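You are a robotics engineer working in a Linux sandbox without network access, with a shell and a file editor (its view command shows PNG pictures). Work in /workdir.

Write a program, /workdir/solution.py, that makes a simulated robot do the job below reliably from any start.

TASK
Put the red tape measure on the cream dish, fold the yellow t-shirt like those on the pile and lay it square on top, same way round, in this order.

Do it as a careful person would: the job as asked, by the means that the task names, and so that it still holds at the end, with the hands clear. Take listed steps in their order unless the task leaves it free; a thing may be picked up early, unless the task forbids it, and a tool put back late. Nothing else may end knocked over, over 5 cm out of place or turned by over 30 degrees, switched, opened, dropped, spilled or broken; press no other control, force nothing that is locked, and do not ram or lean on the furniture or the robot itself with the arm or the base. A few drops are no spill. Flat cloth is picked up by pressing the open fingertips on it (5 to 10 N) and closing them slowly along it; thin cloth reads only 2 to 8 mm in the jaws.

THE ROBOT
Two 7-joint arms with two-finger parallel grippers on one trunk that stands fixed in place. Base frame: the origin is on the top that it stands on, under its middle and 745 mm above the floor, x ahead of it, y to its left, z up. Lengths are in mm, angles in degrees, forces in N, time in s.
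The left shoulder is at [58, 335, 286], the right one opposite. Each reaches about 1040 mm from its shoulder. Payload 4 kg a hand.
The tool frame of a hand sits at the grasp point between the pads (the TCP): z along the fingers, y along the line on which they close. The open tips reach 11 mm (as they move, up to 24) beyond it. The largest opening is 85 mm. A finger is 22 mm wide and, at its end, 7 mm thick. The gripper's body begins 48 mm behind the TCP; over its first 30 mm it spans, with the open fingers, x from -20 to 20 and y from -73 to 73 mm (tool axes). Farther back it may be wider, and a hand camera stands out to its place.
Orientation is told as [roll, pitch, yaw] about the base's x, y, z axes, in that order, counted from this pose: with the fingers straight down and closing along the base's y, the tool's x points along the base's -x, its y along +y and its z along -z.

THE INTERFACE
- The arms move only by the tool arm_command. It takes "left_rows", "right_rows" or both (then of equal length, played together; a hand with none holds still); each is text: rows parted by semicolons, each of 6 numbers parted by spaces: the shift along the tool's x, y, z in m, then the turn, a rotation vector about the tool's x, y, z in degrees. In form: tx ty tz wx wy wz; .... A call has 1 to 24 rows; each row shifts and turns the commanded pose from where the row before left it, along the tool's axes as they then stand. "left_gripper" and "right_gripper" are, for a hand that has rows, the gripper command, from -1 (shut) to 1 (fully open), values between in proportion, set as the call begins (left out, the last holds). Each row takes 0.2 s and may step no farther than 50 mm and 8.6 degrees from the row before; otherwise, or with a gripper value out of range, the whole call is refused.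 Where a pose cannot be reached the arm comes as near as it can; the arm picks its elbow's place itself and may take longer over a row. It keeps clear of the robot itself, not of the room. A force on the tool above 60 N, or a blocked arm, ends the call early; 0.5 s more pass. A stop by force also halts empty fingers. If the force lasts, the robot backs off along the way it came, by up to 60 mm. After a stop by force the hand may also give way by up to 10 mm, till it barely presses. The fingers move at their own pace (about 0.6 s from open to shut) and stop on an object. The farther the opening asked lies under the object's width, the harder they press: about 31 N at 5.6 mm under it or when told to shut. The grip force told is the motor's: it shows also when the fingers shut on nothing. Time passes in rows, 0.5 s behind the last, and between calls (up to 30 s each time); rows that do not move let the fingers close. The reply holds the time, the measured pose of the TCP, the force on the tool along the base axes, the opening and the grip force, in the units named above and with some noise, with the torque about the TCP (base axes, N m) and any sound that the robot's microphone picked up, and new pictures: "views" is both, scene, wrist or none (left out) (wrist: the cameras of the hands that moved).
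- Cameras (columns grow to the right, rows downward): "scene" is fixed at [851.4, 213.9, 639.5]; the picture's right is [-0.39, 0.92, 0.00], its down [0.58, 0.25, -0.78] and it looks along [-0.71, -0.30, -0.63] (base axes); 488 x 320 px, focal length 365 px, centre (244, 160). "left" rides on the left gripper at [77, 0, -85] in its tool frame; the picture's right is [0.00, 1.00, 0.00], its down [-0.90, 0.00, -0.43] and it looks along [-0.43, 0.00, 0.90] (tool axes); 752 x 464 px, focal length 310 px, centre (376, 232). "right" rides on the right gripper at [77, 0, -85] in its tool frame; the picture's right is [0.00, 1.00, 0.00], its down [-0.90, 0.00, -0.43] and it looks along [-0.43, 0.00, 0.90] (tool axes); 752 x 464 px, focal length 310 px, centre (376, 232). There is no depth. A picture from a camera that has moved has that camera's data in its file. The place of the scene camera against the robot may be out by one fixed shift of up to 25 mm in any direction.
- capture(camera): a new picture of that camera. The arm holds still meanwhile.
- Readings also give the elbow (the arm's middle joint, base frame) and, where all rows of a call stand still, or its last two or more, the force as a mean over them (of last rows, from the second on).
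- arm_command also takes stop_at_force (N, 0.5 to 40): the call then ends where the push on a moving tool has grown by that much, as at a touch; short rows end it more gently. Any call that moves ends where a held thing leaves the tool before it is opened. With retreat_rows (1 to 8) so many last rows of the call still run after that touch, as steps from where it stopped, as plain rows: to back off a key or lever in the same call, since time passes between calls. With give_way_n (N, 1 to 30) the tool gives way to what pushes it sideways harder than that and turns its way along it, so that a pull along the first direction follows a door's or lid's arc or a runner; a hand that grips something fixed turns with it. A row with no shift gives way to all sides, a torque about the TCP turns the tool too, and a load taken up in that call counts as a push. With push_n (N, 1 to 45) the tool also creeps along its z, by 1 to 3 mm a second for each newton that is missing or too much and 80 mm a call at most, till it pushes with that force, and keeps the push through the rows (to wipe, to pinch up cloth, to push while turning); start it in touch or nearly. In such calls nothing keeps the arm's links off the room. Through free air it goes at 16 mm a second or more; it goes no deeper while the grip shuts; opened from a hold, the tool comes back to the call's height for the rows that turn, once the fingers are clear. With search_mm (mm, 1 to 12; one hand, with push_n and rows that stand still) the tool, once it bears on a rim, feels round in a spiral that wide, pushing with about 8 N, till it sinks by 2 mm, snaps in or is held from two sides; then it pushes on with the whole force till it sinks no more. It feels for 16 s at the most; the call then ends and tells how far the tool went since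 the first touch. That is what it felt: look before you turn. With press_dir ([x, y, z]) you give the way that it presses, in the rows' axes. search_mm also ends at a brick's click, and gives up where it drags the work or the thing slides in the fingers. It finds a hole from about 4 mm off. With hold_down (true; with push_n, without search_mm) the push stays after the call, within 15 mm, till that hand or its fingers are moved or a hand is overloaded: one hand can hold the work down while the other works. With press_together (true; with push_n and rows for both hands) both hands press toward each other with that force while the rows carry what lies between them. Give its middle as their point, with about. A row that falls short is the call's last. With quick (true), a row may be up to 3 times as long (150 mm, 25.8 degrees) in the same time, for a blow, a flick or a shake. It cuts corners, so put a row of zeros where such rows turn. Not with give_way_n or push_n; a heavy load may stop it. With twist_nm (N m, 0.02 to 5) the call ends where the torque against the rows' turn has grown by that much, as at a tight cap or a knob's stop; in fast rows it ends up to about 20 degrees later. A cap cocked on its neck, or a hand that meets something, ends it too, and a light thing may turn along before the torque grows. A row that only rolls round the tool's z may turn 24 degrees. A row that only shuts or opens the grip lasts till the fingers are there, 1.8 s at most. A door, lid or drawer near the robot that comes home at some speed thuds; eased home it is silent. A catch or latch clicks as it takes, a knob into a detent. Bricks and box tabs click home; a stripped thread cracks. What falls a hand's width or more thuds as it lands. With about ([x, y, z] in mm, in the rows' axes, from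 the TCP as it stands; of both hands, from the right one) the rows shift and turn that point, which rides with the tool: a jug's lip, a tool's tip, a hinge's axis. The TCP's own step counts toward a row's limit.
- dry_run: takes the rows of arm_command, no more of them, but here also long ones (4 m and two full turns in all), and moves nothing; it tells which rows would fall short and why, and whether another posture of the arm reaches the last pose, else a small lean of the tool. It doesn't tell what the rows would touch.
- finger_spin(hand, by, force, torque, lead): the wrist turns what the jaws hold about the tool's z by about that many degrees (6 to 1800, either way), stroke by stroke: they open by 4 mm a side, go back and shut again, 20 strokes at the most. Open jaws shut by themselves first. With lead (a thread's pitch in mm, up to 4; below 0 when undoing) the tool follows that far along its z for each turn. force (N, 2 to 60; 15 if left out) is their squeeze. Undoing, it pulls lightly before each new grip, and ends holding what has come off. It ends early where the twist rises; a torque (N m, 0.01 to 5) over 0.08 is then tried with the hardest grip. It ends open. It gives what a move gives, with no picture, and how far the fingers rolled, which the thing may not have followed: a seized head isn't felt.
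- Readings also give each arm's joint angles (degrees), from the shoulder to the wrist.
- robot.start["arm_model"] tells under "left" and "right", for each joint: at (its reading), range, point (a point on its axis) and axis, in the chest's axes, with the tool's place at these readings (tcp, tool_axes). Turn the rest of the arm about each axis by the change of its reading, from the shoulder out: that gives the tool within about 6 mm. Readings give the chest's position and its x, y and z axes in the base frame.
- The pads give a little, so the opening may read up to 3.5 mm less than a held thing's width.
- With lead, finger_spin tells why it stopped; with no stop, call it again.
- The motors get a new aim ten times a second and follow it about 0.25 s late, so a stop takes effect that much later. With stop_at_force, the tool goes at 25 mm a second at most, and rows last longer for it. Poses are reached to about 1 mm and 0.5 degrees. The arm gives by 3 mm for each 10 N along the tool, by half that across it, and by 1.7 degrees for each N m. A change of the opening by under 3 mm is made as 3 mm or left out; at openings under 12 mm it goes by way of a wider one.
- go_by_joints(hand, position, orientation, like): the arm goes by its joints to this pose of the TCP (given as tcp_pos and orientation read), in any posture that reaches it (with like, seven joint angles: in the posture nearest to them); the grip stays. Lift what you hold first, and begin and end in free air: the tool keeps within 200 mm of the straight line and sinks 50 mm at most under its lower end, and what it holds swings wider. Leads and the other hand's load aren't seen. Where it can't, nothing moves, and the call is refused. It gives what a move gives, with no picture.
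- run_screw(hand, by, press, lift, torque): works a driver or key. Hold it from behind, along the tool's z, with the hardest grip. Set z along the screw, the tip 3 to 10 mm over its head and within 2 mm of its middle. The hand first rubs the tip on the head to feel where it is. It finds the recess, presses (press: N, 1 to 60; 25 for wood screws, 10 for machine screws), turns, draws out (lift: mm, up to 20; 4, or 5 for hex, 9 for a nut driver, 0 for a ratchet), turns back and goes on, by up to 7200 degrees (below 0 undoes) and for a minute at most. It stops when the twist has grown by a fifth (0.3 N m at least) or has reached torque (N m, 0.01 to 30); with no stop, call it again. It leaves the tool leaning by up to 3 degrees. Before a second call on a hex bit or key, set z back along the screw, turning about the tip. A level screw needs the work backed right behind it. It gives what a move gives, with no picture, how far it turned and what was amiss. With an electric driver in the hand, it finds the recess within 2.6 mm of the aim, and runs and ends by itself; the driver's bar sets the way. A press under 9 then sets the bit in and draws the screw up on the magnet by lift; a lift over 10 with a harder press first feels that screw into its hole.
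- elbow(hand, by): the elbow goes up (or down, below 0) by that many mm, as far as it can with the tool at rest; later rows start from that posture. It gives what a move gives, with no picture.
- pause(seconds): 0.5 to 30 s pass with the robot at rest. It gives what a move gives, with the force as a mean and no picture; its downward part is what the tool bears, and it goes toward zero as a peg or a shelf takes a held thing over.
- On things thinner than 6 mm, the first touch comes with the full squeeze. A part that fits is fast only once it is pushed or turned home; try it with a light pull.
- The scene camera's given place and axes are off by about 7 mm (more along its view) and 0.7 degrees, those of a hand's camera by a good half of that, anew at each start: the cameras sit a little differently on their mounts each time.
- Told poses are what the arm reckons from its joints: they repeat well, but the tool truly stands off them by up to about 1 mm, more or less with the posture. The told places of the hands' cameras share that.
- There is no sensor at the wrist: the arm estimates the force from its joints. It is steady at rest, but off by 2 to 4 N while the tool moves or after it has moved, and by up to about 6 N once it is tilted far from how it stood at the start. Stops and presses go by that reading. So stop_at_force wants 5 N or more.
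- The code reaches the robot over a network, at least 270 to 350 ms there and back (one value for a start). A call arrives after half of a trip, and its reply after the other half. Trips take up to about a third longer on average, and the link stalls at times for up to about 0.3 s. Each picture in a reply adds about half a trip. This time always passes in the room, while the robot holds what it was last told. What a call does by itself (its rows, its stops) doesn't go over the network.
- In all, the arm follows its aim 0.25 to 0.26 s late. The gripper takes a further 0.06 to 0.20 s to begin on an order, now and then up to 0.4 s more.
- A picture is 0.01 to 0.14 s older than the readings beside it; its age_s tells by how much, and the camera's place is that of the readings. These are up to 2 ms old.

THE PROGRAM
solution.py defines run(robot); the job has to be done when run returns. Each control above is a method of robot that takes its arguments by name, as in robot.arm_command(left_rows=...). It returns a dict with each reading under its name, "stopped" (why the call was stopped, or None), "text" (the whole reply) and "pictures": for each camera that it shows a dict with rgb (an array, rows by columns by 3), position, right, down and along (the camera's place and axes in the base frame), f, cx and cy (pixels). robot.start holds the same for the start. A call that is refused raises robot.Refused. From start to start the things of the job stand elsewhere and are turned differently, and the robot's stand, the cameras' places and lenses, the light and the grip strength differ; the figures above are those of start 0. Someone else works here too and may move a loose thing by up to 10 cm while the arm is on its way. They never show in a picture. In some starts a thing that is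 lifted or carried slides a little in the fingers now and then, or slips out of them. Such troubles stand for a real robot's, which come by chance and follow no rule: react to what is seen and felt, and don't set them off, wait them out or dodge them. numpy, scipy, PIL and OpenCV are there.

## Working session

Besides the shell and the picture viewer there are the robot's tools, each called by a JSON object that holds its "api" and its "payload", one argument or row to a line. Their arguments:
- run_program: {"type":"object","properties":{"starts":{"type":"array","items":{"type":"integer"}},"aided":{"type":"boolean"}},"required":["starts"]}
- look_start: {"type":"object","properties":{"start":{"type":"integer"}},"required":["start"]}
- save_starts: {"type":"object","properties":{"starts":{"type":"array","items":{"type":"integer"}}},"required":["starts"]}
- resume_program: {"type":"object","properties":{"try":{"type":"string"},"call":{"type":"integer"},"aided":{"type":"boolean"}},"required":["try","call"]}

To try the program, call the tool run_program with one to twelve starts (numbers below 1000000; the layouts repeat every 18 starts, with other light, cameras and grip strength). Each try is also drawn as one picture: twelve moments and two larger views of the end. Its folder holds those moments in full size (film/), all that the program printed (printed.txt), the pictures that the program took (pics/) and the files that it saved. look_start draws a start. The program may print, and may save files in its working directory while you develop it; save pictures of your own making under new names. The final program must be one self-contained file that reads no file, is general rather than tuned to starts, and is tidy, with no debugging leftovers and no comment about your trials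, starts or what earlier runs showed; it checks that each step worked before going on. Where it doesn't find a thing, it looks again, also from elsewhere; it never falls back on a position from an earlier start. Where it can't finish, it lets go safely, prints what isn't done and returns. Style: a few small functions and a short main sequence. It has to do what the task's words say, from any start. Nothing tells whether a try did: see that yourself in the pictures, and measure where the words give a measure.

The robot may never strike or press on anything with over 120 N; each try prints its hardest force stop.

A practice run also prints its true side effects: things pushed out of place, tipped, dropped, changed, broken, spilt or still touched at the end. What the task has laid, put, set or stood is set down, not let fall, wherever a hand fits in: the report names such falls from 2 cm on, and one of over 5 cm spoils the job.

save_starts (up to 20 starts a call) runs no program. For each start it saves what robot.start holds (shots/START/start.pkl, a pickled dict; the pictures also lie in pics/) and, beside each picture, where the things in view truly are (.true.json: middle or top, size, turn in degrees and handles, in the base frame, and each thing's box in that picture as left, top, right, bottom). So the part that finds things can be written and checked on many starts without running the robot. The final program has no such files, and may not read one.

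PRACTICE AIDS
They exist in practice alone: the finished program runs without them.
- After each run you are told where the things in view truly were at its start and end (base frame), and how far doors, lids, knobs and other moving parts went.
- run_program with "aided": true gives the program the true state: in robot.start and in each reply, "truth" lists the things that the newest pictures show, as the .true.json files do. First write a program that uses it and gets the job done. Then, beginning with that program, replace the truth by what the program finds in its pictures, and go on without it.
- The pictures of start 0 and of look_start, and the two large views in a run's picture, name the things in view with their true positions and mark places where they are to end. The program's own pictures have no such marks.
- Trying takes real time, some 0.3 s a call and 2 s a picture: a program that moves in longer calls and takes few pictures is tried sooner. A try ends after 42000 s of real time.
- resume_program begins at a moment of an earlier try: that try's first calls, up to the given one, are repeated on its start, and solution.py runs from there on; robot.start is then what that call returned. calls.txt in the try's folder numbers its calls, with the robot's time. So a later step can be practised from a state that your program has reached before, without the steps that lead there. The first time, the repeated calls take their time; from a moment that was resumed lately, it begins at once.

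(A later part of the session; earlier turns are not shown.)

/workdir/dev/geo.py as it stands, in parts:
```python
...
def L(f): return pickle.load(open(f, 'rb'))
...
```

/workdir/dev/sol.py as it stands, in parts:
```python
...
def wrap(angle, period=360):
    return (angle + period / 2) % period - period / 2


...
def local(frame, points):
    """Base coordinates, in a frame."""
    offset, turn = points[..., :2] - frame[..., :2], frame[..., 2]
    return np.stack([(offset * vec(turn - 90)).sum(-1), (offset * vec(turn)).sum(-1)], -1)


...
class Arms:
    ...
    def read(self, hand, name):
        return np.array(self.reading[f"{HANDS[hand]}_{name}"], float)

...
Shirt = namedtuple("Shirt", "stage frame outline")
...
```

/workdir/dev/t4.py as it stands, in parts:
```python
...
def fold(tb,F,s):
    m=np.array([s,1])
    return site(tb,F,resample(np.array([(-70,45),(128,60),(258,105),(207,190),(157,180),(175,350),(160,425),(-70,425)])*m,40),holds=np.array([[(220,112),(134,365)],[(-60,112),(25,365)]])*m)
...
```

```bash
cd /workdir/dev && cat hook.py mk.sh build.sh ed.py tr.sh c.sh; cat fin.py ex.py; ls /workdir /workdir/dev
```

```text
# dev wrapper: logs calls and steps to log.txt, pickles job state (s<call>.pkl) at step boundaries
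import sys, time, pickle, traceback, functools, os
import numpy as np
I=lambda a:np.round(np.asarray(a,float)).astype(int).tolist()
class Stop(BaseException): pass
class Spy:
    def __init__(s,r,G,n=0): s.r=r; s.start=r.start; s.Refused=r.Refused; s.n=n; s.t0=time.time(); s.G=G; s.truth={}; s.note(r.start); s.time=0; s.npic=0
    def note(s,r):
        new={}
        for t in r.get('truth') or []:
            if t['name'] not in new or t['centre'][2]>new[t['name']]['centre'][2]: new[t['name']]=t
        s.truth.update(new)
    def __getattr__(s,name):
        def call(**kw):
            try: r=getattr(s.r,name)(**kw)
            except s.Refused as e: print('REFUSED',name,e); s.n+=1; raise
            s.n+=1; s.note(r); s.time=r.get('time_s',s.time)
            if name=='capture':
                s.npic+=1; print(f"  {s.n} pic#{s.npic} {kw['camera']}"); return r
            hs=[h for h in ('left','right') if h+'_rows' in kw or kw.get('hand')==h]
            print(f"  {s.n} t={r['time_s']:.0f}",'' if name=='arm_command' else name,*(f"{h[0]}:{I(r[h+'_tcp_pos'])}{I(r[h+'_orientation'])} F{I(r[h+'_wrist_force'])}{' z%.1f'%r[h+'_tcp_pos'][2] if 'push_n' in kw else ''} w{r[h+'_gripper_width']} q{I(np.array(r[h+'_joint angles'])[[0,1,2,6]])}".replace(', ',',') for h in hs),*(k for k in kw if k in('push_n','stop_at_force')),('STOP '+r['stopped'][:170]) if r['stopped'] else '',*('NOTE '+t[:260] for t in r['text'].split('\n') if 'reach' in t or 'sound' in t or 'heard' in t))
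            return r
        return call
def state(job):
    d={k:v for k,v in vars(job).items() if k not in('arms','views','table','shirt')}
    return dict(job=d,table=dict(vars(job.table)),shirt=tuple(job.shirt) if job.shirt else None,truth=getattr(job.arms.robot,'truth',{}))
def restore(G,job,st):
    vars(job).update(st['job']); vars(job.table).update(st['table']); job.shirt=G['Shirt'](*st['shirt']) if st['shirt'] else None
def instrument(G,save=True):
    def trace(name,after=None):
        f=G[name]
        @functools.wraps(f)
        def g(*a,**k):
            job=a[0]; r=job.arms.robot
            if not after:
                print(f'== {name} call {r.n} t={r.time:.0f} real={time.time()-r.t0:.0f}')
                if save: pickle.dump(state(job),open(f's{r.n:03d}_{name}.pkl','wb'))
                if G.get('_stop') and G['_stop'](name,job): raise Stop()
            out=f(*a,**k)
            if after: after(job,out,a)
            return out
        G[name]=g
    def exam(job,out,a):
        r=job.arms.robot; t=r.truth.get('yellow t-shirt',{}); sh=job.shirt
        ag=G['fit'](job.table,sh.outline,G['SHAPES'][sh.stage],[sh.frame[2]])[1] if sh.stage in G['SHAPES'] else 0
        print('-> shirt',sh.stage,I(sh.frame),'agree %.2f hem %.1f area %.0f'%(ag,G['find_hem'](sh.outline,sh.frame[2])[1],G['area'](sh.outline)/1000),'open',t.get('lies_open'),'pic#%d'%r.npic,str(I(G['local'](sh.frame,np.array(t['own_corners'])))).replace(' ','') if 'own_corners' in t and sh.stage!='crumpled' else '')
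        if save: pickle.dump(dict(state(job),npic=r.npic),open(f'e{r.n:03d}.pkl','wb'))
    for n in G['_steps']:
        if n in G: trace(n)
    trace('examine',exam)
    trace('site',lambda job,out,a:print('-> site',a[1].__name__,I(out[0]),'%.1f'%out[1]))
    trace('feel_table',lambda job,out,a:print('-> table z %.1f'%job.table.z,I(G['heading'](job.table.normals)),I(job.table.distances),job.arms.robot.truth.get('cream dish',{}).get('foot_top_z')))
    def loc(job,out,a):
        t=job.arms.robot.truth.get({'d':'cream dish','p':'folded yellow t-shirt','t':'red tape measure'}[a[2][0]])
        print('-> found',a[2],I(out),'err',t and I(out[:2]-t['centre'][:2]))
    trace('locate',loc)
    trace('calibrate',lambda job,out,a:print('-> calib',np.round(job.table.camera_shifts[a[1]],1)))
    trace('lay_on_pile',lambda job,out,a:result(G,job))
    pd=G['pat_down']; G['pat_down']=lambda job:(result(G,job),pd(job))
    trace('dish_parking',lambda job,out,a:print('-> parking',I(job.dish),I(out)))
STEPS='survey move_tape slide_dish unfold lay_by_sleeves lay_flat make_room fold_side fold_in_half lay_on_pile tidy_pile'.split()
def wrap(G,stop=None,resume=None,limit=900,real=3300):
    main=G['run']; G['_steps']=STEPS; G['_stop']=lambda n,job:((job.arms.robot.time>limit or time.time()-job.arms.robot.t0>real) and not job.arms.holding) or (stop and stop(n,job))
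    def run(robot):
        out=sys.stdout; sys.stdout=open('log.txt','a',buffering=1); instrument(G)
        try:
            if resume:
                path,f=resume; job=G['Job'](Spy(robot,G,int(os.path.basename(path)[1:4]))); restore(G,job,pickle.load(open(path,'rb'))); job.arms.take(robot.start); f(job)
            else: main(Spy(robot,G))
        except Stop: print('STOPPED BY HOOK')
        except Exception: print('CRASH',traceback.format_exc())
        print('END'); sys.stdout=out
    return run
def variant():
    """pops the next line of dev/queue.txt"""
    import fcntl
    with open('/workdir/dev/queue.txt','r+') as f:
        fcntl.flock(f,fcntl.LOCK_EX); ls=f.read().split('\n'); f.seek(0); f.truncate(); f.write('\n'.join(ls[1:]))
    return eval(ls[0])
def snap(job,cam='scene'):
    r=job.arms.robot; r.capture(camera=cam); t=r.truth['yellow t-shirt']
    print('-> snap pic#%d z hem/sleeve/neck'%r.npic,[round(c[2]) for c in [*t['own_corners'],t['neck']]])
def result(G,job):
    if 'yellow t-shirt' not in job.arms.robot.truth: return
    job.arms.robot.capture(camera='scene'); t=job.arms.robot.truth['yellow t-shirt']; c=G['local'](job.pile,np.array(t['corners']))
    print('-> result box',str(I(c)).replace(' ',''),'neck',I(G['local'](job.pile,np.array(t['neck']))),'own',str(I(G['local'](job.pile,np.array(t['own_corners'])))).replace(' ',''),'top',round(t['top_z']-job.table.z),'pic#%d'%job.arms.robot.npic)
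# mk.sh 'args for hook.wrap' -> solution.py with dev wrapper
bash /workdir/dev/build.sh; cp /workdir/dev/sol.py /workdir/solution.py
printf '\n\nimport sys; sys.path.insert(0, "/workdir/dev"); import hook\n%s\nrun = hook.wrap(globals(), %s)\n' "$2" "$1" >> /workdir/solution.py
cat /workdir/dev/parts/[a-z]_*.py > /workdir/dev/sol.py
import glob
def ed(old, new, count=1):
    hits=[f for f in glob.glob('/workdir/dev/parts/*.py') if old in open(f).read()]
    assert len(hits)==1 and open(hits[0]).read().count(old)==count, (hits, old[:70])
    s=open(hits[0]).read(); open(hits[0],'w').write(s.replace(old,new))
def redef(name, new):
    """replace a whole def/class (at whatever indent) by new text"""
    import re
    hits=[]
    for f in glob.glob('/workdir/dev/parts/*.py'):
        s=open(f).read()
        for m in re.finditer(r'^( *)(def|class) %s\b.*\n(?:\n*\1 +.*\n)*'%name,s,re.M): hits.append((f,s,m))
    assert len(hits)==1,(name,len(hits))
    f,s,m=hits[0]; new=new.lstrip('\n'); rest=s[m.end():]
    open(f,'w').write(s[:m.start()]+new+(rest if new else rest.lstrip('\n')))
# tr.sh run starts... : the transfer's calls, short
r=$1; shift; for s in "$@"; do echo "== $s"; awk '/== lay_on_pile/{f=1} f&&/push_n/{g=1} /result|Setback/&&g{print; exit} g' /workdir/runs/${r}_start$s/log.txt | grep -E "^  [0-9]+ t=" | sed -E 's/ q\[[^]]*\]//g; s/ t=[0-9]+ //; s/ z[0-9.]+//g; s/:\[[-0-9]+,[-0-9]+,([-0-9]+)\]\[([-0-9]+,[-0-9]+),[-0-9]+\]/ z\1 [\2]/g; s/push_n//; s/out of reach, approached as far as the arm can//' | head -${N:-9} | cut -c1-250; done
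# c.sh run from to : call lines
awk -v a=$2 -v b=$3 '/^  [0-9]+ /{n=$1} n>=a && n<=b' /workdir/runs/$1/log.txt | cut -c1-${4:-200}
# fin.py run which(0 before pat,1 after) cols res [starts]: the piles in their own frame
import sys; sys.path.insert(0,'/workdir/dev')
from sol import *
from geo import *
I=[]; res=float(sys.argv[4])
for d in sorted(glob.glob(f'/workdir/runs/{sys.argv[1]}_start*')):
    run=d.split('/')[-1]
    if sys.argv[5:] and run[9:] not in sys.argv[5:]: continue
    ns=[int(n) for n in re.findall(r'-> result.*pic#(\d+)',open(d+'/log.txt').read())]
    if not ns: continue
    st=L(sorted(glob.glob(d+'/r*.pkl') or glob.glob(d+'/s*.pkl'))[-1]); t=Table(); vars(t).update(st['table']); f=st['job']['pile']
    for w in sys.argv[2]:
        fn=pics(run)[ns[min(int(w),len(ns)-1)]-1]; v=View(P(fn),int('right' in fn),t)
        Y,X=np.mgrid[-35:260:res,140:-140:-res]; g=place(f,np.dstack([X,Y]))
        im=np.dstack([v.sample(v.rgb[...,c],g,68) for c in (2,1,0)]); im=(255*(im/255)**.85).astype(np.uint8).copy()
        px=lambda q:np.stack([(140-np.array(q)[...,0])/res,(np.array(q)[...,1]+35)/res],-1).astype(np.int32)
        cv2.polylines(im,[px(garment(PACKET_SIDE,PACKET_SIDE))],True,(255,0,255),1); cv2.putText(im,run[9:]+' '+w,(3,14),0,0.5,(0,255,0),1); I.append(im)
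sheet(I,int(sys.argv[3]))
# ex.py cols res run:e<call> | run:p<pic#> ... : ortho crops of the examine results / pictures
import sys; sys.path.insert(0,'/workdir/dev')
from sol import *
from geo import *
cols,res=int(sys.argv[1]),float(sys.argv[2]); I=[]; R=float(__import__('os').environ.get('R',330))
for a in sys.argv[3:]:
    run,items=a.split(':'); run=run.replace('_','_start') if 'start' not in run else run
    for it in (items.split(',') if items!='all' else [f.split('/')[-1][:-4] for f in sorted(glob.glob(f'/workdir/runs/{run}/e*.pkl'))]):
        st=L(f'/workdir/runs/{run}/e{int(it[1:]):03d}.pkl') if it[0]=='e' else L(sorted(glob.glob(f'/workdir/runs/{run}/s*.pkl'))[-1])
        z=st['table']['z']; F=pics(run)
        if it[0]=='e': stage,fr,ol=st['shirt'][:3]; c=(ol.min(0)+ol.max(0))/2; ps=[P(F[st['npic']-i]) for i in ((1,0) if stage not in('packet','crumpled','hem out') else (0,))]; h=5
        else:
            ps=[P(F[int(it[1:])])]; p=ps[0]; c=p['position'][:2]+77*unit(p['along'][:2]); h=5 if it[0]=='p' else 65
        im=None
        for p in ps:
            o,ok=ortho(p,z+h,c[0]-R,c[0]+R,c[1]-R,c[1]+R,res); m,_=ortho(dict(p,rgb=past_fingers(p['rgb'].shape[:2]).astype(np.uint8)),z+h,c[0]-R,c[0]+R,c[1]-R,c[1]+R,res)
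            if im is None: im=o
            else: im[m>0]=o[m>0]
        im=(255*(im[...,::-1]/255)**0.8).astype(np.uint8).copy(); px=lambda q:((np.asarray(q)[...,:2]-c+R)/res)[...,::-1].astype(np.int32)
        if it[0]=='e':
            cv2.polylines(im,[px(ol)],True,(255,255,0),1)
            if stage!='crumpled': cv2.polylines(im,[px(place(fr,SHAPES.get(stage,SHAPES['flat'])))],True,(255,0,255),1)
            t=st['truth'].get('yellow t-shirt')
            for k,q in zip(('h','H','s','S','c'),[*t['own_corners'],t['neck']] if t else []): cv2.putText(im,k,tuple((px(np.array(q))+[-4,4]).tolist()),0,0.45,(0,0,255),2)
        if it[0]=='q': cv2.polylines(im,[px(place(st['job']['pile'],SHAPES['packet']))],True,(255,0,255),1)
        cv2.putText(im,run.replace('start','')+' '+it+' '+(stage if it[0]=='e' else ''),(3,12),0,0.42,(0,255,0),1); I.append(im)
sheet(I,cols)
/workdir:
dev
pics
runs
shots
solution.py
start0

/workdir/dev:
__pycache__
a.png
base.py
build.sh
c.sh
crop.py
ed.py
ex.py
fake.py
fin.py
geo.py
hook.py
layouts.py
lg.sh
m0.png
m12.png
m16.png
m4.png
m8.png
mk.sh
mont.py
mos.py
ov.py
parts
queue.txt
sl.sh
sol.py
sum.py
t1.py
t10.py
t2.py
t3.py
t4.py
t5.py
t6.py
t7.py
t8.py
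t9.py
tile.py
tr.sh
v.png
wd.py
x1.py
x2.py
```

```bash
cd /workdir/dev && cat geo.py | head -60; cat > t11.py <<'E'
# hem release spots and packet pinch spots in the packet's frame
import sys; sys.path.insert(0,'/workdir/dev')
from sol import *
from geo import *
I=lambda a:str(np.round(np.asarray(a,float)).astype(int).tolist()).replace(' ','')
for d in sorted(glob.glob(f'/workdir/runs/{sys.argv[1]}_start*')):
    txt=open(d+'/log.txt').read(); ss=sorted(glob.glob(d+'/s*_lay_on_pile.pkl'))
    if not ss: continue
    st=L(ss[0]); fr=st['shirt'][1]; hf=L(sorted(glob.glob(d+'/s*_fold_in_half.pkl'))[0]); sh=Shirt(*hf['shirt'])
    a=txt.split('== fold_in_half')[1]; b=txt.split('== lay_on_pile')[1]
    def xy(l): return np.array([[float(v) for v in m.split(',')[:2]] for m in re.findall(r'[lr]:\[([-0-9,]+)\]',l)])
    la=[l for l in a.split('\n') if ' t=' in l]; k=max(i for i,l in enumerate(la[:14]) if 'push_n' in l)
    lb=[l for l in b.split('\n') if 'push_n' in l][:3]
    t=st['truth']['yellow t-shirt']; t0=hf['truth']['yellow t-shirt']
    print(d[-2:],'strip hem pinch',I(local(sh.frame,xy(la[k]))),'hem0',I(local(sh.frame,np.array(t0['own_corners'][:2]))),'neck0',I(local(sh.frame,np.array(t0['neck']))),'| rel',I(local(fr,xy(la[k+1]))),'pinch',I(local(fr,xy(lb[0]))),'hem',I(local(fr,np.array(t['own_corners'][:2]))),'neck',I(local(fr,np.array(t['neck']))),'turn',I(wrap(fr[2]-sh.frame[2])))
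E
bash build.sh; python3 t11.py 037; R=150 python3 ex.py 6 1.1 037_36:e179 037_37:e181 037_38:e185 037_39:e176 037_40:e199 037_45:e209 037_46:e219 037_47:e193 037_49:e206 037_51:e207 037_53:e216
```

```text
import numpy as np, cv2, pickle, json
def project(p, P):
    d = np.asarray(P, float) - p['position']
    z = d @ p['along']
    return np.stack([p['cx'] + p['f'] * (d @ p['right']) / z, p['cy'] + p['f'] * (d @ p['down']) / z], -1), z
def unproject(p, uv, z):
    uv = np.asarray(uv, float)
    r = p['along'] + ((uv[..., :1] - p['cx']) * p['right'] + (uv[..., 1:] - p['cy']) * p['down']) / p['f']
    return p['position'] + r * ((z - p['position'][2]) / r[..., 2:])
def ortho(p, z, x0, x1, y0, y1, res):
    X, Y = np.meshgrid(np.arange(x0, x1, res), np.arange(y0, y1, res), indexing='ij')
    uv, d = project(p, np.stack([X, Y, np.full_like(X, z, dtype=float)], -1))
    uv[d < 10] = -10
    uv = uv.astype(np.float32) - 0.5
    im = cv2.remap(p['rgb'], uv[..., 0], uv[..., 1], cv2.INTER_LINEAR)
    h, w = p['rgb'].shape[:2]
    return im, (uv[..., 0] >= 0) & (uv[..., 0] <= w - 1) & (uv[..., 1] >= 0) & (uv[..., 1] <= h - 1)
def truth(s):
    seen = {}
    for k in ('scene', 'right', 'left'):
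        for t in json.load(open(f'/workdir/shots/{s}/pics/000_{k}.true.json'))['things']:
            if t['name'] not in seen or t['centre'][2] > seen[t['name']]['centre'][2]: seen[t['name']] = t
    return seen
def L(f): return pickle.load(open(f, 'rb'))
def P(f):
    """picture dict from a runs/*/pics/*.png"""
    d={k:(np.array(v) if isinstance(v,list) else v) for k,v in json.load(open(f[:-4]+'.json')).items()}; d['rgb']=cv2.imread(f)[...,::-1].copy(); return d
import glob, re
def pics(run):
    """captured pictures of a try, 1-based like pic# in the log"""
    return [None]+[f for f in sorted(glob.glob(f'/workdir/runs/{run}/pics/*.png'),key=lambda f:int(f.split('/')[-1].split('_')[0])) if not f.split('/')[-1].startswith('000')]
def job_at(G,f):
    import hook
    class J: pass
    j=J(); j.table=G['Table'](); hook.restore(G,j,L(f)); return j
def sheet(I,cols,out='/workdir/dev/v.png'):
    H=max(i.shape[0] for i in I); W=max(i.shape[1] for i in I); I=[np.pad(i,((0,H-i.shape[0]),(0,W-i.shape[1]),(0,0))) for i in I]
    I=I+[I[0]*0]*(-len(I)%cols); cv2.imwrite(out,np.vstack([np.hstack(I[i:i+cols]) for i in range(0,len(I),cols)]))
36 strip hem pinch [[80,406],[-72,404]] hem0 [[-38,413],[30,424]] neck0 [-3,13] | rel [[69,84],[-76,88]] pinch [[71,34],[-73,44]] hem [[-36,48],[24,47]] neck [6,13] turn 2
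37 strip hem pinch [[78,399],[-69,404]] hem0 [[-40,423],[29,414]] neck0 [9,3] | rel [[70,121],[-74,113]] pinch [[71,23],[-72,42]] hem [[-47,56],[35,62]] neck [8,12] turn -4
38 strip hem pinch [[77,405],[-70,408]] hem0 [[-15,417],[29,412]] neck0 [-9,4] | rel [[75,80],[-67,77]] pinch [[72,38],[-70,28]] hem [[-15,59],[39,63]] neck [-13,6] turn -1
39 strip hem pinch [[81,408],[-69,408]] hem0 [[-43,418],[32,409]] neck0 [7,2] | rel [[76,77],[-69,75]] pinch [[71,22],[-73,36]] hem [[-41,51],[36,61]] neck [5,9] turn -1
40 strip hem pinch [[80,401],[-71,404]] hem0 [[-37,411],[22,412]] neck0 [-12,7] | rel [[80,89],[-65,88]] pinch [[75,30],[-70,21]] hem [[-27,56],[28,74]] neck [-12,6] turn -1
45 strip hem pinch [[73,404],[-78,403]] hem0 [[-38,422],[50,417]] neck0 [0,4] | rel [[75,87],[-69,98]] pinch [[76,39],[-77,47]] hem [[-39,55],[48,50]] neck [-2,9] turn 4
46 strip hem pinch [[68,408],[-79,400]] hem0 [[-26,419],[35,418]] neck0 [11,4] | rel [[65,85],[-81,94]] pinch [[67,22],[-84,31]] hem [[-36,60],[24,62]] neck [14,3] turn 3
47 strip hem pinch [[79,402],[-71,404]] hem0 [[-23,414],[20,408]] neck0 [0,-2] | rel [[68,81],[-76,87]] pinch [[69,21],[-73,33]] hem [[-30,62],[10,73]] neck [3,6] turn 3
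49 strip hem pinch [[83,409],[-68,406]] hem0 [[-32,417],[31,413]] neck0 [5,14] | rel [[70,83],[-75,82]] pinch [[72,27],[-72,27]] hem [[-35,58],[35,72]] neck [2,7] turn 0
51 strip hem pinch [[76,400],[-70,402]] hem0 [[-39,416],[25,416]] neck0 [15,10] | rel [[67,88],[-76,103]] pinch [[69,19],[-75,39]] hem [[-40,60],[24,56]] neck [15,7] turn 6
53 strip hem pinch [[-70,403],[72,407]] hem0 [[-20,413],[25,425]] neck0 [6,8] | rel [[-78,98],[68,95]] pinch [[-75,37],[73,26]] hem [[-25,69],[19,59]] neck [3,5] turn 1
```

View /workdir/dev/v.png

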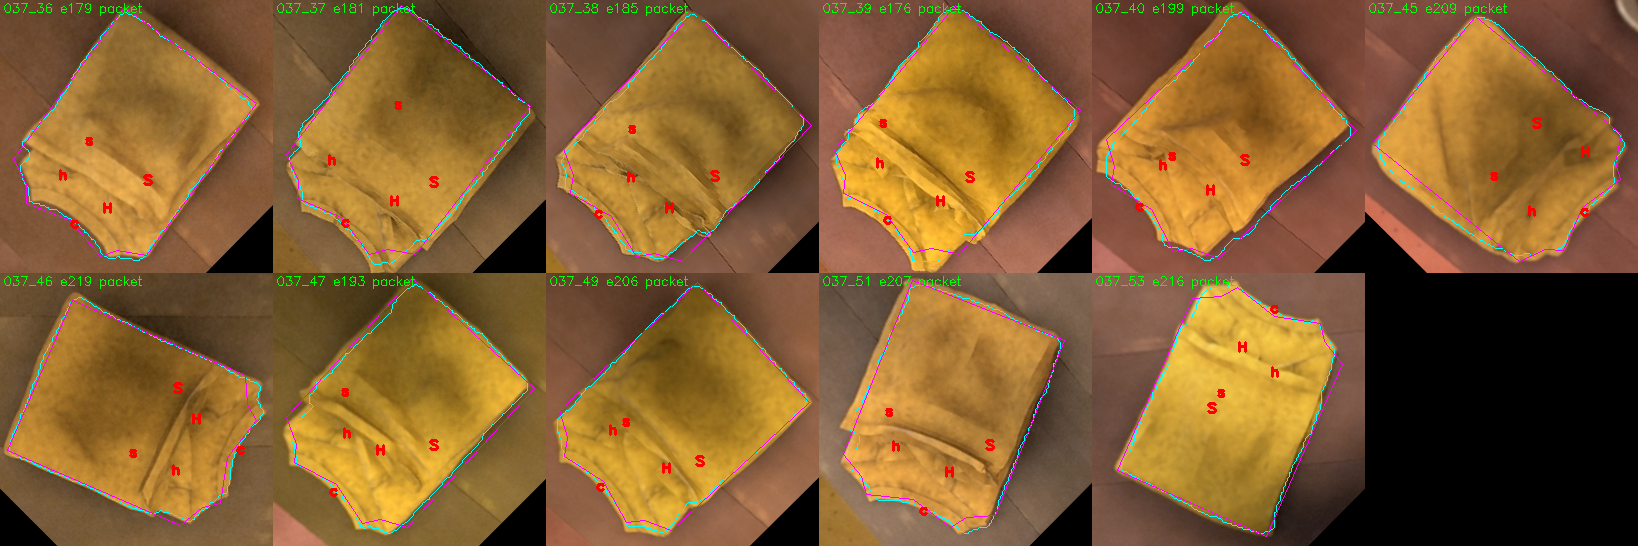

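```bash
cd /workdir/dev && python3 - <<'E'
s=open('t11.py').read()
s=s.replace("    lb=[l","    m=next(i for i,l in enumerate(la) if i>k and re.search(r' w2[6-9]',l))\n    lb=[l")
s=s.replace("la[k+1]","la[m]").replace("print(d[-2:],","print(d[-2:],txt.split('\\n')[0][3:].replace(' ',''),'pulled',I(local(sh.frame,np.array(t['neck']))-local(sh.frame,np.array(t0['neck']))),'relS',I(local(sh.frame,xy(la[m]))),")
s=s.replace("'hem0',I(local(sh.frame,np.array(t0['own_corners'][:2]))),'neck0',I(local(sh.frame,np.array(t0['neck']))),","")
open('t11.py','w').write(s)
E
python3 t11.py 037; ls /workdir/runs/037_start47/*.pkl | tr '\n' ' ' | sed 's#/workdir/runs/037_start47/##g'; bash c.sh 037_start47 176 193 230
```

```text
36 [28,50,60,84,25] pulled [13,86] relS [[70,171],[-74,173]] strip hem pinch [[80,406],[-72,404]] | rel [[68,83],[-76,89]] pinch [[71,34],[-73,44]] hem [[-36,48],[24,47]] neck [6,13] turn 2
37 [28,48,70,78,35] pulled [-8,43] relS [[71,148],[-74,152]] strip hem pinch [[78,399],[-69,404]] | rel [[70,119],[-76,113]] pinch [[71,23],[-72,42]] hem [[-47,56],[35,62]] neck [8,12] turn -4
38 [24,46,40,78,35] pulled [-9,68] relS [[71,146],[-71,145]] strip hem pinch [[77,405],[-70,408]] | rel [[75,80],[-67,77]] pinch [[72,38],[-70,28]] hem [[-15,59],[39,63]] neck [-13,6] turn -1
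39 [24,46,40,78,35] pulled [-8,74] relS [[71,144],[-74,143]] strip hem pinch [[81,408],[-69,408]] | rel [[77,77],[-69,75]] pinch [[71,22],[-73,36]] hem [[-41,51],[36,61]] neck [5,9] turn -1
40 [28,48,70,78,35] pulled [-8,81] relS [[72,170],[-74,171]] strip hem pinch [[80,401],[-71,404]] | rel [[80,89],[-65,88]] pinch [[75,30],[-70,21]] hem [[-27,56],[28,74]] neck [-12,6] turn -1
45 [28,50,60,84,25] pulled [3,-11] relS [[74,79],[-72,78]] strip hem pinch [[73,404],[-78,403]] | rel [[75,88],[-70,98]] pinch [[76,39],[-77,47]] hem [[-39,55],[48,50]] neck [-2,9] turn 4
46 [28,48,70,78,35] pulled [13,61] relS [[69,150],[-77,150]] strip hem pinch [[68,408],[-79,400]] | rel [[64,85],[-81,94]] pinch [[67,22],[-84,31]] hem [[-36,60],[24,62]] neck [14,3] turn 3
47 [24,46,40,78,35] pulled [9,68] relS [[71,145],[-74,144]] strip hem pinch [[79,402],[-71,404]] | rel [[69,82],[-77,87]] pinch [[69,21],[-73,33]] hem [[-30,62],[10,73]] neck [3,6] turn 3
49 [24,46,40,78,35] pulled [-2,74] relS [[71,164],[-73,165]] strip hem pinch [[83,409],[-68,406]] | rel [[70,83],[-75,83]] pinch [[72,27],[-72,27]] hem [[-35,58],[35,72]] neck [2,7] turn 0
51 [28,48,70,78,35] pulled [12,74] relS [[71,171],[-73,170]] strip hem pinch [[76,400],[-70,402]] | rel [[67,89],[-76,103]] pinch [[69,19],[-75,39]] hem [[-40,60],[24,56]] neck [15,7] turn 6
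53 [28,50,60,84,25] pulled [1,52] relS [[-75,153],[71,151]] strip hem pinch [[-70,403],[72,407]] | rel [[-78,99],[68,95]] pinch [[-75,37],[73,26]] hem [[-25,69],[19,59]] neck [3,5] turn 1
e025.pkl e105.pkl e125.pkl e144.pkl e161.pkl e177.pkl e193.pkl s000_survey.pkl s049_move_tape.pkl s064_slide_dish.pkl s071_slide_dish.pkl s073_unfold.pkl s095_lay_by_sleeves.pkl s105_lay_flat.pkl s125_fold_side.pkl s125_make_room.pkl s144_make_room.pkl s161_fold_side.pkl s161_make_room.pkl s177_fold_in_half.pkl s177_make_room.pkl s193_slide_dish.pkl s202_slide_dish.pkl s204_lay_on_pile.pkl   176 t=406  l:[248,92,345][0,0,135] F[0,-2,0] w85.1 q[64,-1,13,-7] r:[408,-426,355][0,0,165] F[-1,0,0] w85.1 q[7,6,26,4] 
  177 pic#48 left
-> shirt strip [485, -154, 135] agree 0.99 hem 17.5 area 68 open 0.48 pic#48 [[-23,414],[20,408],[-64,86],[46,108]]
== make_room call 177 t=406 real=1822
== fold_in_half call 177 t=406 real=1822
  178 t=409  l:[293,143,296][0,0,166] F[-1,-1,0] w85.1 q[57,0,18,-25] r:[260,-259,303][0,0,-174] F[-1,-1,-1] w85.1 q[22,-12,2,-14] 
  179 t=412  l:[290,166,254][0,0,-166] F[-1,-1,1] w85.1 q[54,0,19,-49] r:[250,-94,257][0,0,-156] F[0,2,0] w85.1 q[36,4,-16,-28] 
  180 t=414  l:[228,202,204][2,-2,-136] F[-10,9,2] w85.1 q[52,-7,17,-79] r:[139,91,204][-2,1,-138] F[13,-10,-2] w85.1 q[62,23,-22,-45] 
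  181 t=416 go_by_joints r:[141,89,204][-3,1,-139] F[3,-3,-1] w85.1 q[73,21,-6,-38] 
  182 pic#49 left
  183 pic#50 right
  184 t=420  l:[244,198,18][1,-21,-134] F[1,-1,3] w44.4 q[1,38,-13,-19] r:[137,91,18][6,-1,-134] F[0,0,1] w44.0 q[81,43,-3,-45] 
  185 t=422  l:[245,197,18][1,-20,-134] F[1,-2,8] z17.7 w44.4 q[1,38,-14,-19] r:[136,92,16][5,-1,-134] F[-1,-2,8] z16.4 w44.0 q[81,43,-3,-45] push_n 
  186 t=423  l:[248,193,19][3,-20,-135] F[-1,1,14] z19.4 w24.4 q[-1,38,-16,-18] r:[140,90,18][7,-1,-133] F[-3,4,9] z18.5 w26.4 q[82,43,-2,-46] push_n 
  187 t=425  l:[256,186,20][6,-21,-135] F[-1,-2,6] z19.5 w2.9 q[-8,40,-23,-14] r:[149,81,19][11,-1,-134] F[-1,0,8] z18.6 w3.5 q[84,44,1,-47] push_n 
  188 t=430  l:[433,-2,31][0,-1,-135] F[-2,-2,3] w2.9 q[49,46,13,-72] r:[332,-105,28][0,2,-135] F[0,0,4] w3.5 q[37,34,-3,0] 
  189 t=432  l:[433,-1,30][0,-1,-135] F[1,-1,2] w27.9 q[49,46,13,-72] r:[331,-105,28][0,2,-135] F[1,-1,2] w27.5 q[37,34,-3,0] 
  190 t=433  l:[465,-34,130][0,-1,-135] F[1,0,0] w27.9 q[50,41,16,-76] r:[364,-137,128][0,2,-135] F[0,0,0] w27.5 q[25,21,-9,9] 
  191 t=436  l:[469,123,219][0,0,-145] F[0,-1,-1] w85.1 q[38,25,17,-54] r:[339,-95,215][0,0,-135] F[2,-1,-2] w84.7 q[31,14,-11,2] 
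  192 t=438  l:[409,425,356][0,0,-165] F[0,-3,0] w85.1 q[7,6,26,4] r:[362,-30,344][0,0,-135] F[0,-1,0] w84.7 q[36,16,-12,-3] 
  193 pic#51 right
-> shirt packet [447, -107, 138] agree 1.00 hem 20.9 area 39 open 0.28 pic#51 [[-30,62],[10,73],[-61,96],[51,117]]
== slide_dish call 193 t=438 real=2057
```

```bash
cd /workdir/dev
grep -E "^(==|->|Set|!!)" /workdir/runs/037_start41/log.txt | cut -c1-170 | head -50; R=330 python3 ex.py 4 1.8 037_41:e107,e161,e178,e197,e213 037_53:e216,e245
```

```text
!! [28, 50, 60, 84, 25]
== survey call 0 t=0 real=0
-> found pile [444, 306, -30] err [-2, 4]
-> found dish [332, 56] err [6, 3]
-> found tape measure [220, 141] err [2, 7]
-> shirt crumpled [-229, -101, -2] agree 0.00 hem 28.3 area 36 open 0.24 pic#12 
-> table z 5.8 [50, 140, -129, -40] [821, 332, 437, 404] [0.0, 23.0]
-> calib [5.6 0.8 0.4]
-> calib [-3.5  7.6  3.7]
-> found dish [327, 53] err [1, 0]
-> found tape measure [217, 138] err [-1, 4]
== move_tape call 46 t=112 real=126
-> found dish [327, 53] err [1, -1]
-> found tape measure [327, 54] err [-1, 3]
-> site tail_need [473, -127, 140] 0.0
-> site hem_out_need [63, 167, 324] 5.5
-> site flat_need [481, 87, 232] 12.5
-> site tail_need [376, -214, 120] 0.0
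-> site hem_out_need [63, 167, 324] 5.5
-> site flat_need [481, 87, 232] 12.5
-> site tail_need [308, -310, 114] 0.0
-> site hem_out_need [-61, 19, 329] 148.0
-> site flat_need [385, -311, 136] 111.8
-> parking [327, 53] [225, 375]
== slide_dish call 60 t=141 real=170
-> found dish [327, 53] err [1, -1]
== slide_dish call 67 t=164 real=203
-> found dish [229, 370] err [2, 0]
== unfold call 72 t=177 real=221
-> site tail_need [416, -174, 120] 0.0
== lay_by_sleeves call 94 t=222 real=670
-> site hem_out_need [63, 167, 324] 5.5
-> shirt face up [128, 128, -40] agree 0.00 hem 3.6 area 117 open 0.83 pic#32 [[158,375],[-148,390],[-222,53],[203,79]]
== unfold call 107 t=255 real=1036
-> site tail_need [416, -174, 120] 0.0
== lay_by_sleeves call 128 t=304 real=1455
-> site hem_out_need [63, 167, 324] 5.5
-> shirt hem out [67, 173, -37] agree 0.00 hem 2.6 area 100 open 0.68 pic#37 [[159,424],[-149,429],[-162,148],[229,191]]
== lay_flat call 139 t=331 real=1709
-> site flat_need [481, 87, 232] 12.5
-> shirt flat [492, 72, 228] agree 0.82 hem 19.7 area 94 open 0.69 pic#41 [[-118,367],[130,396],[170,135],[-74,110]]
== make_room call 161 t=386 real=2054
== fold_side call 161 t=386 real=2055
-> shirt minus open [512, 58, 225] agree 0.85 hem 12.9 area 58 open 0.45 pic#45 [[-109,365],[47,419],[22,129],[-52,111]]
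== make_room call 178 t=423 real=2226
-> shirt minus open [354, 252, 246] agree 0.79 hem 15.5 area 97 open 0.66 pic#50 [[-161,374],[52,417],[29,127],[-225,115]]
== make_room call 197 t=462 real=2407
== fold_side call 197 t=462 real=2407
-> shirt strip [358, 252, 244] agree 0.82 hem 14.1 area 64 open 0.44 pic#54 [[-6,381],[43,420],[32,124],[55,115]]
== make_room call 213 t=493 real=2587
```

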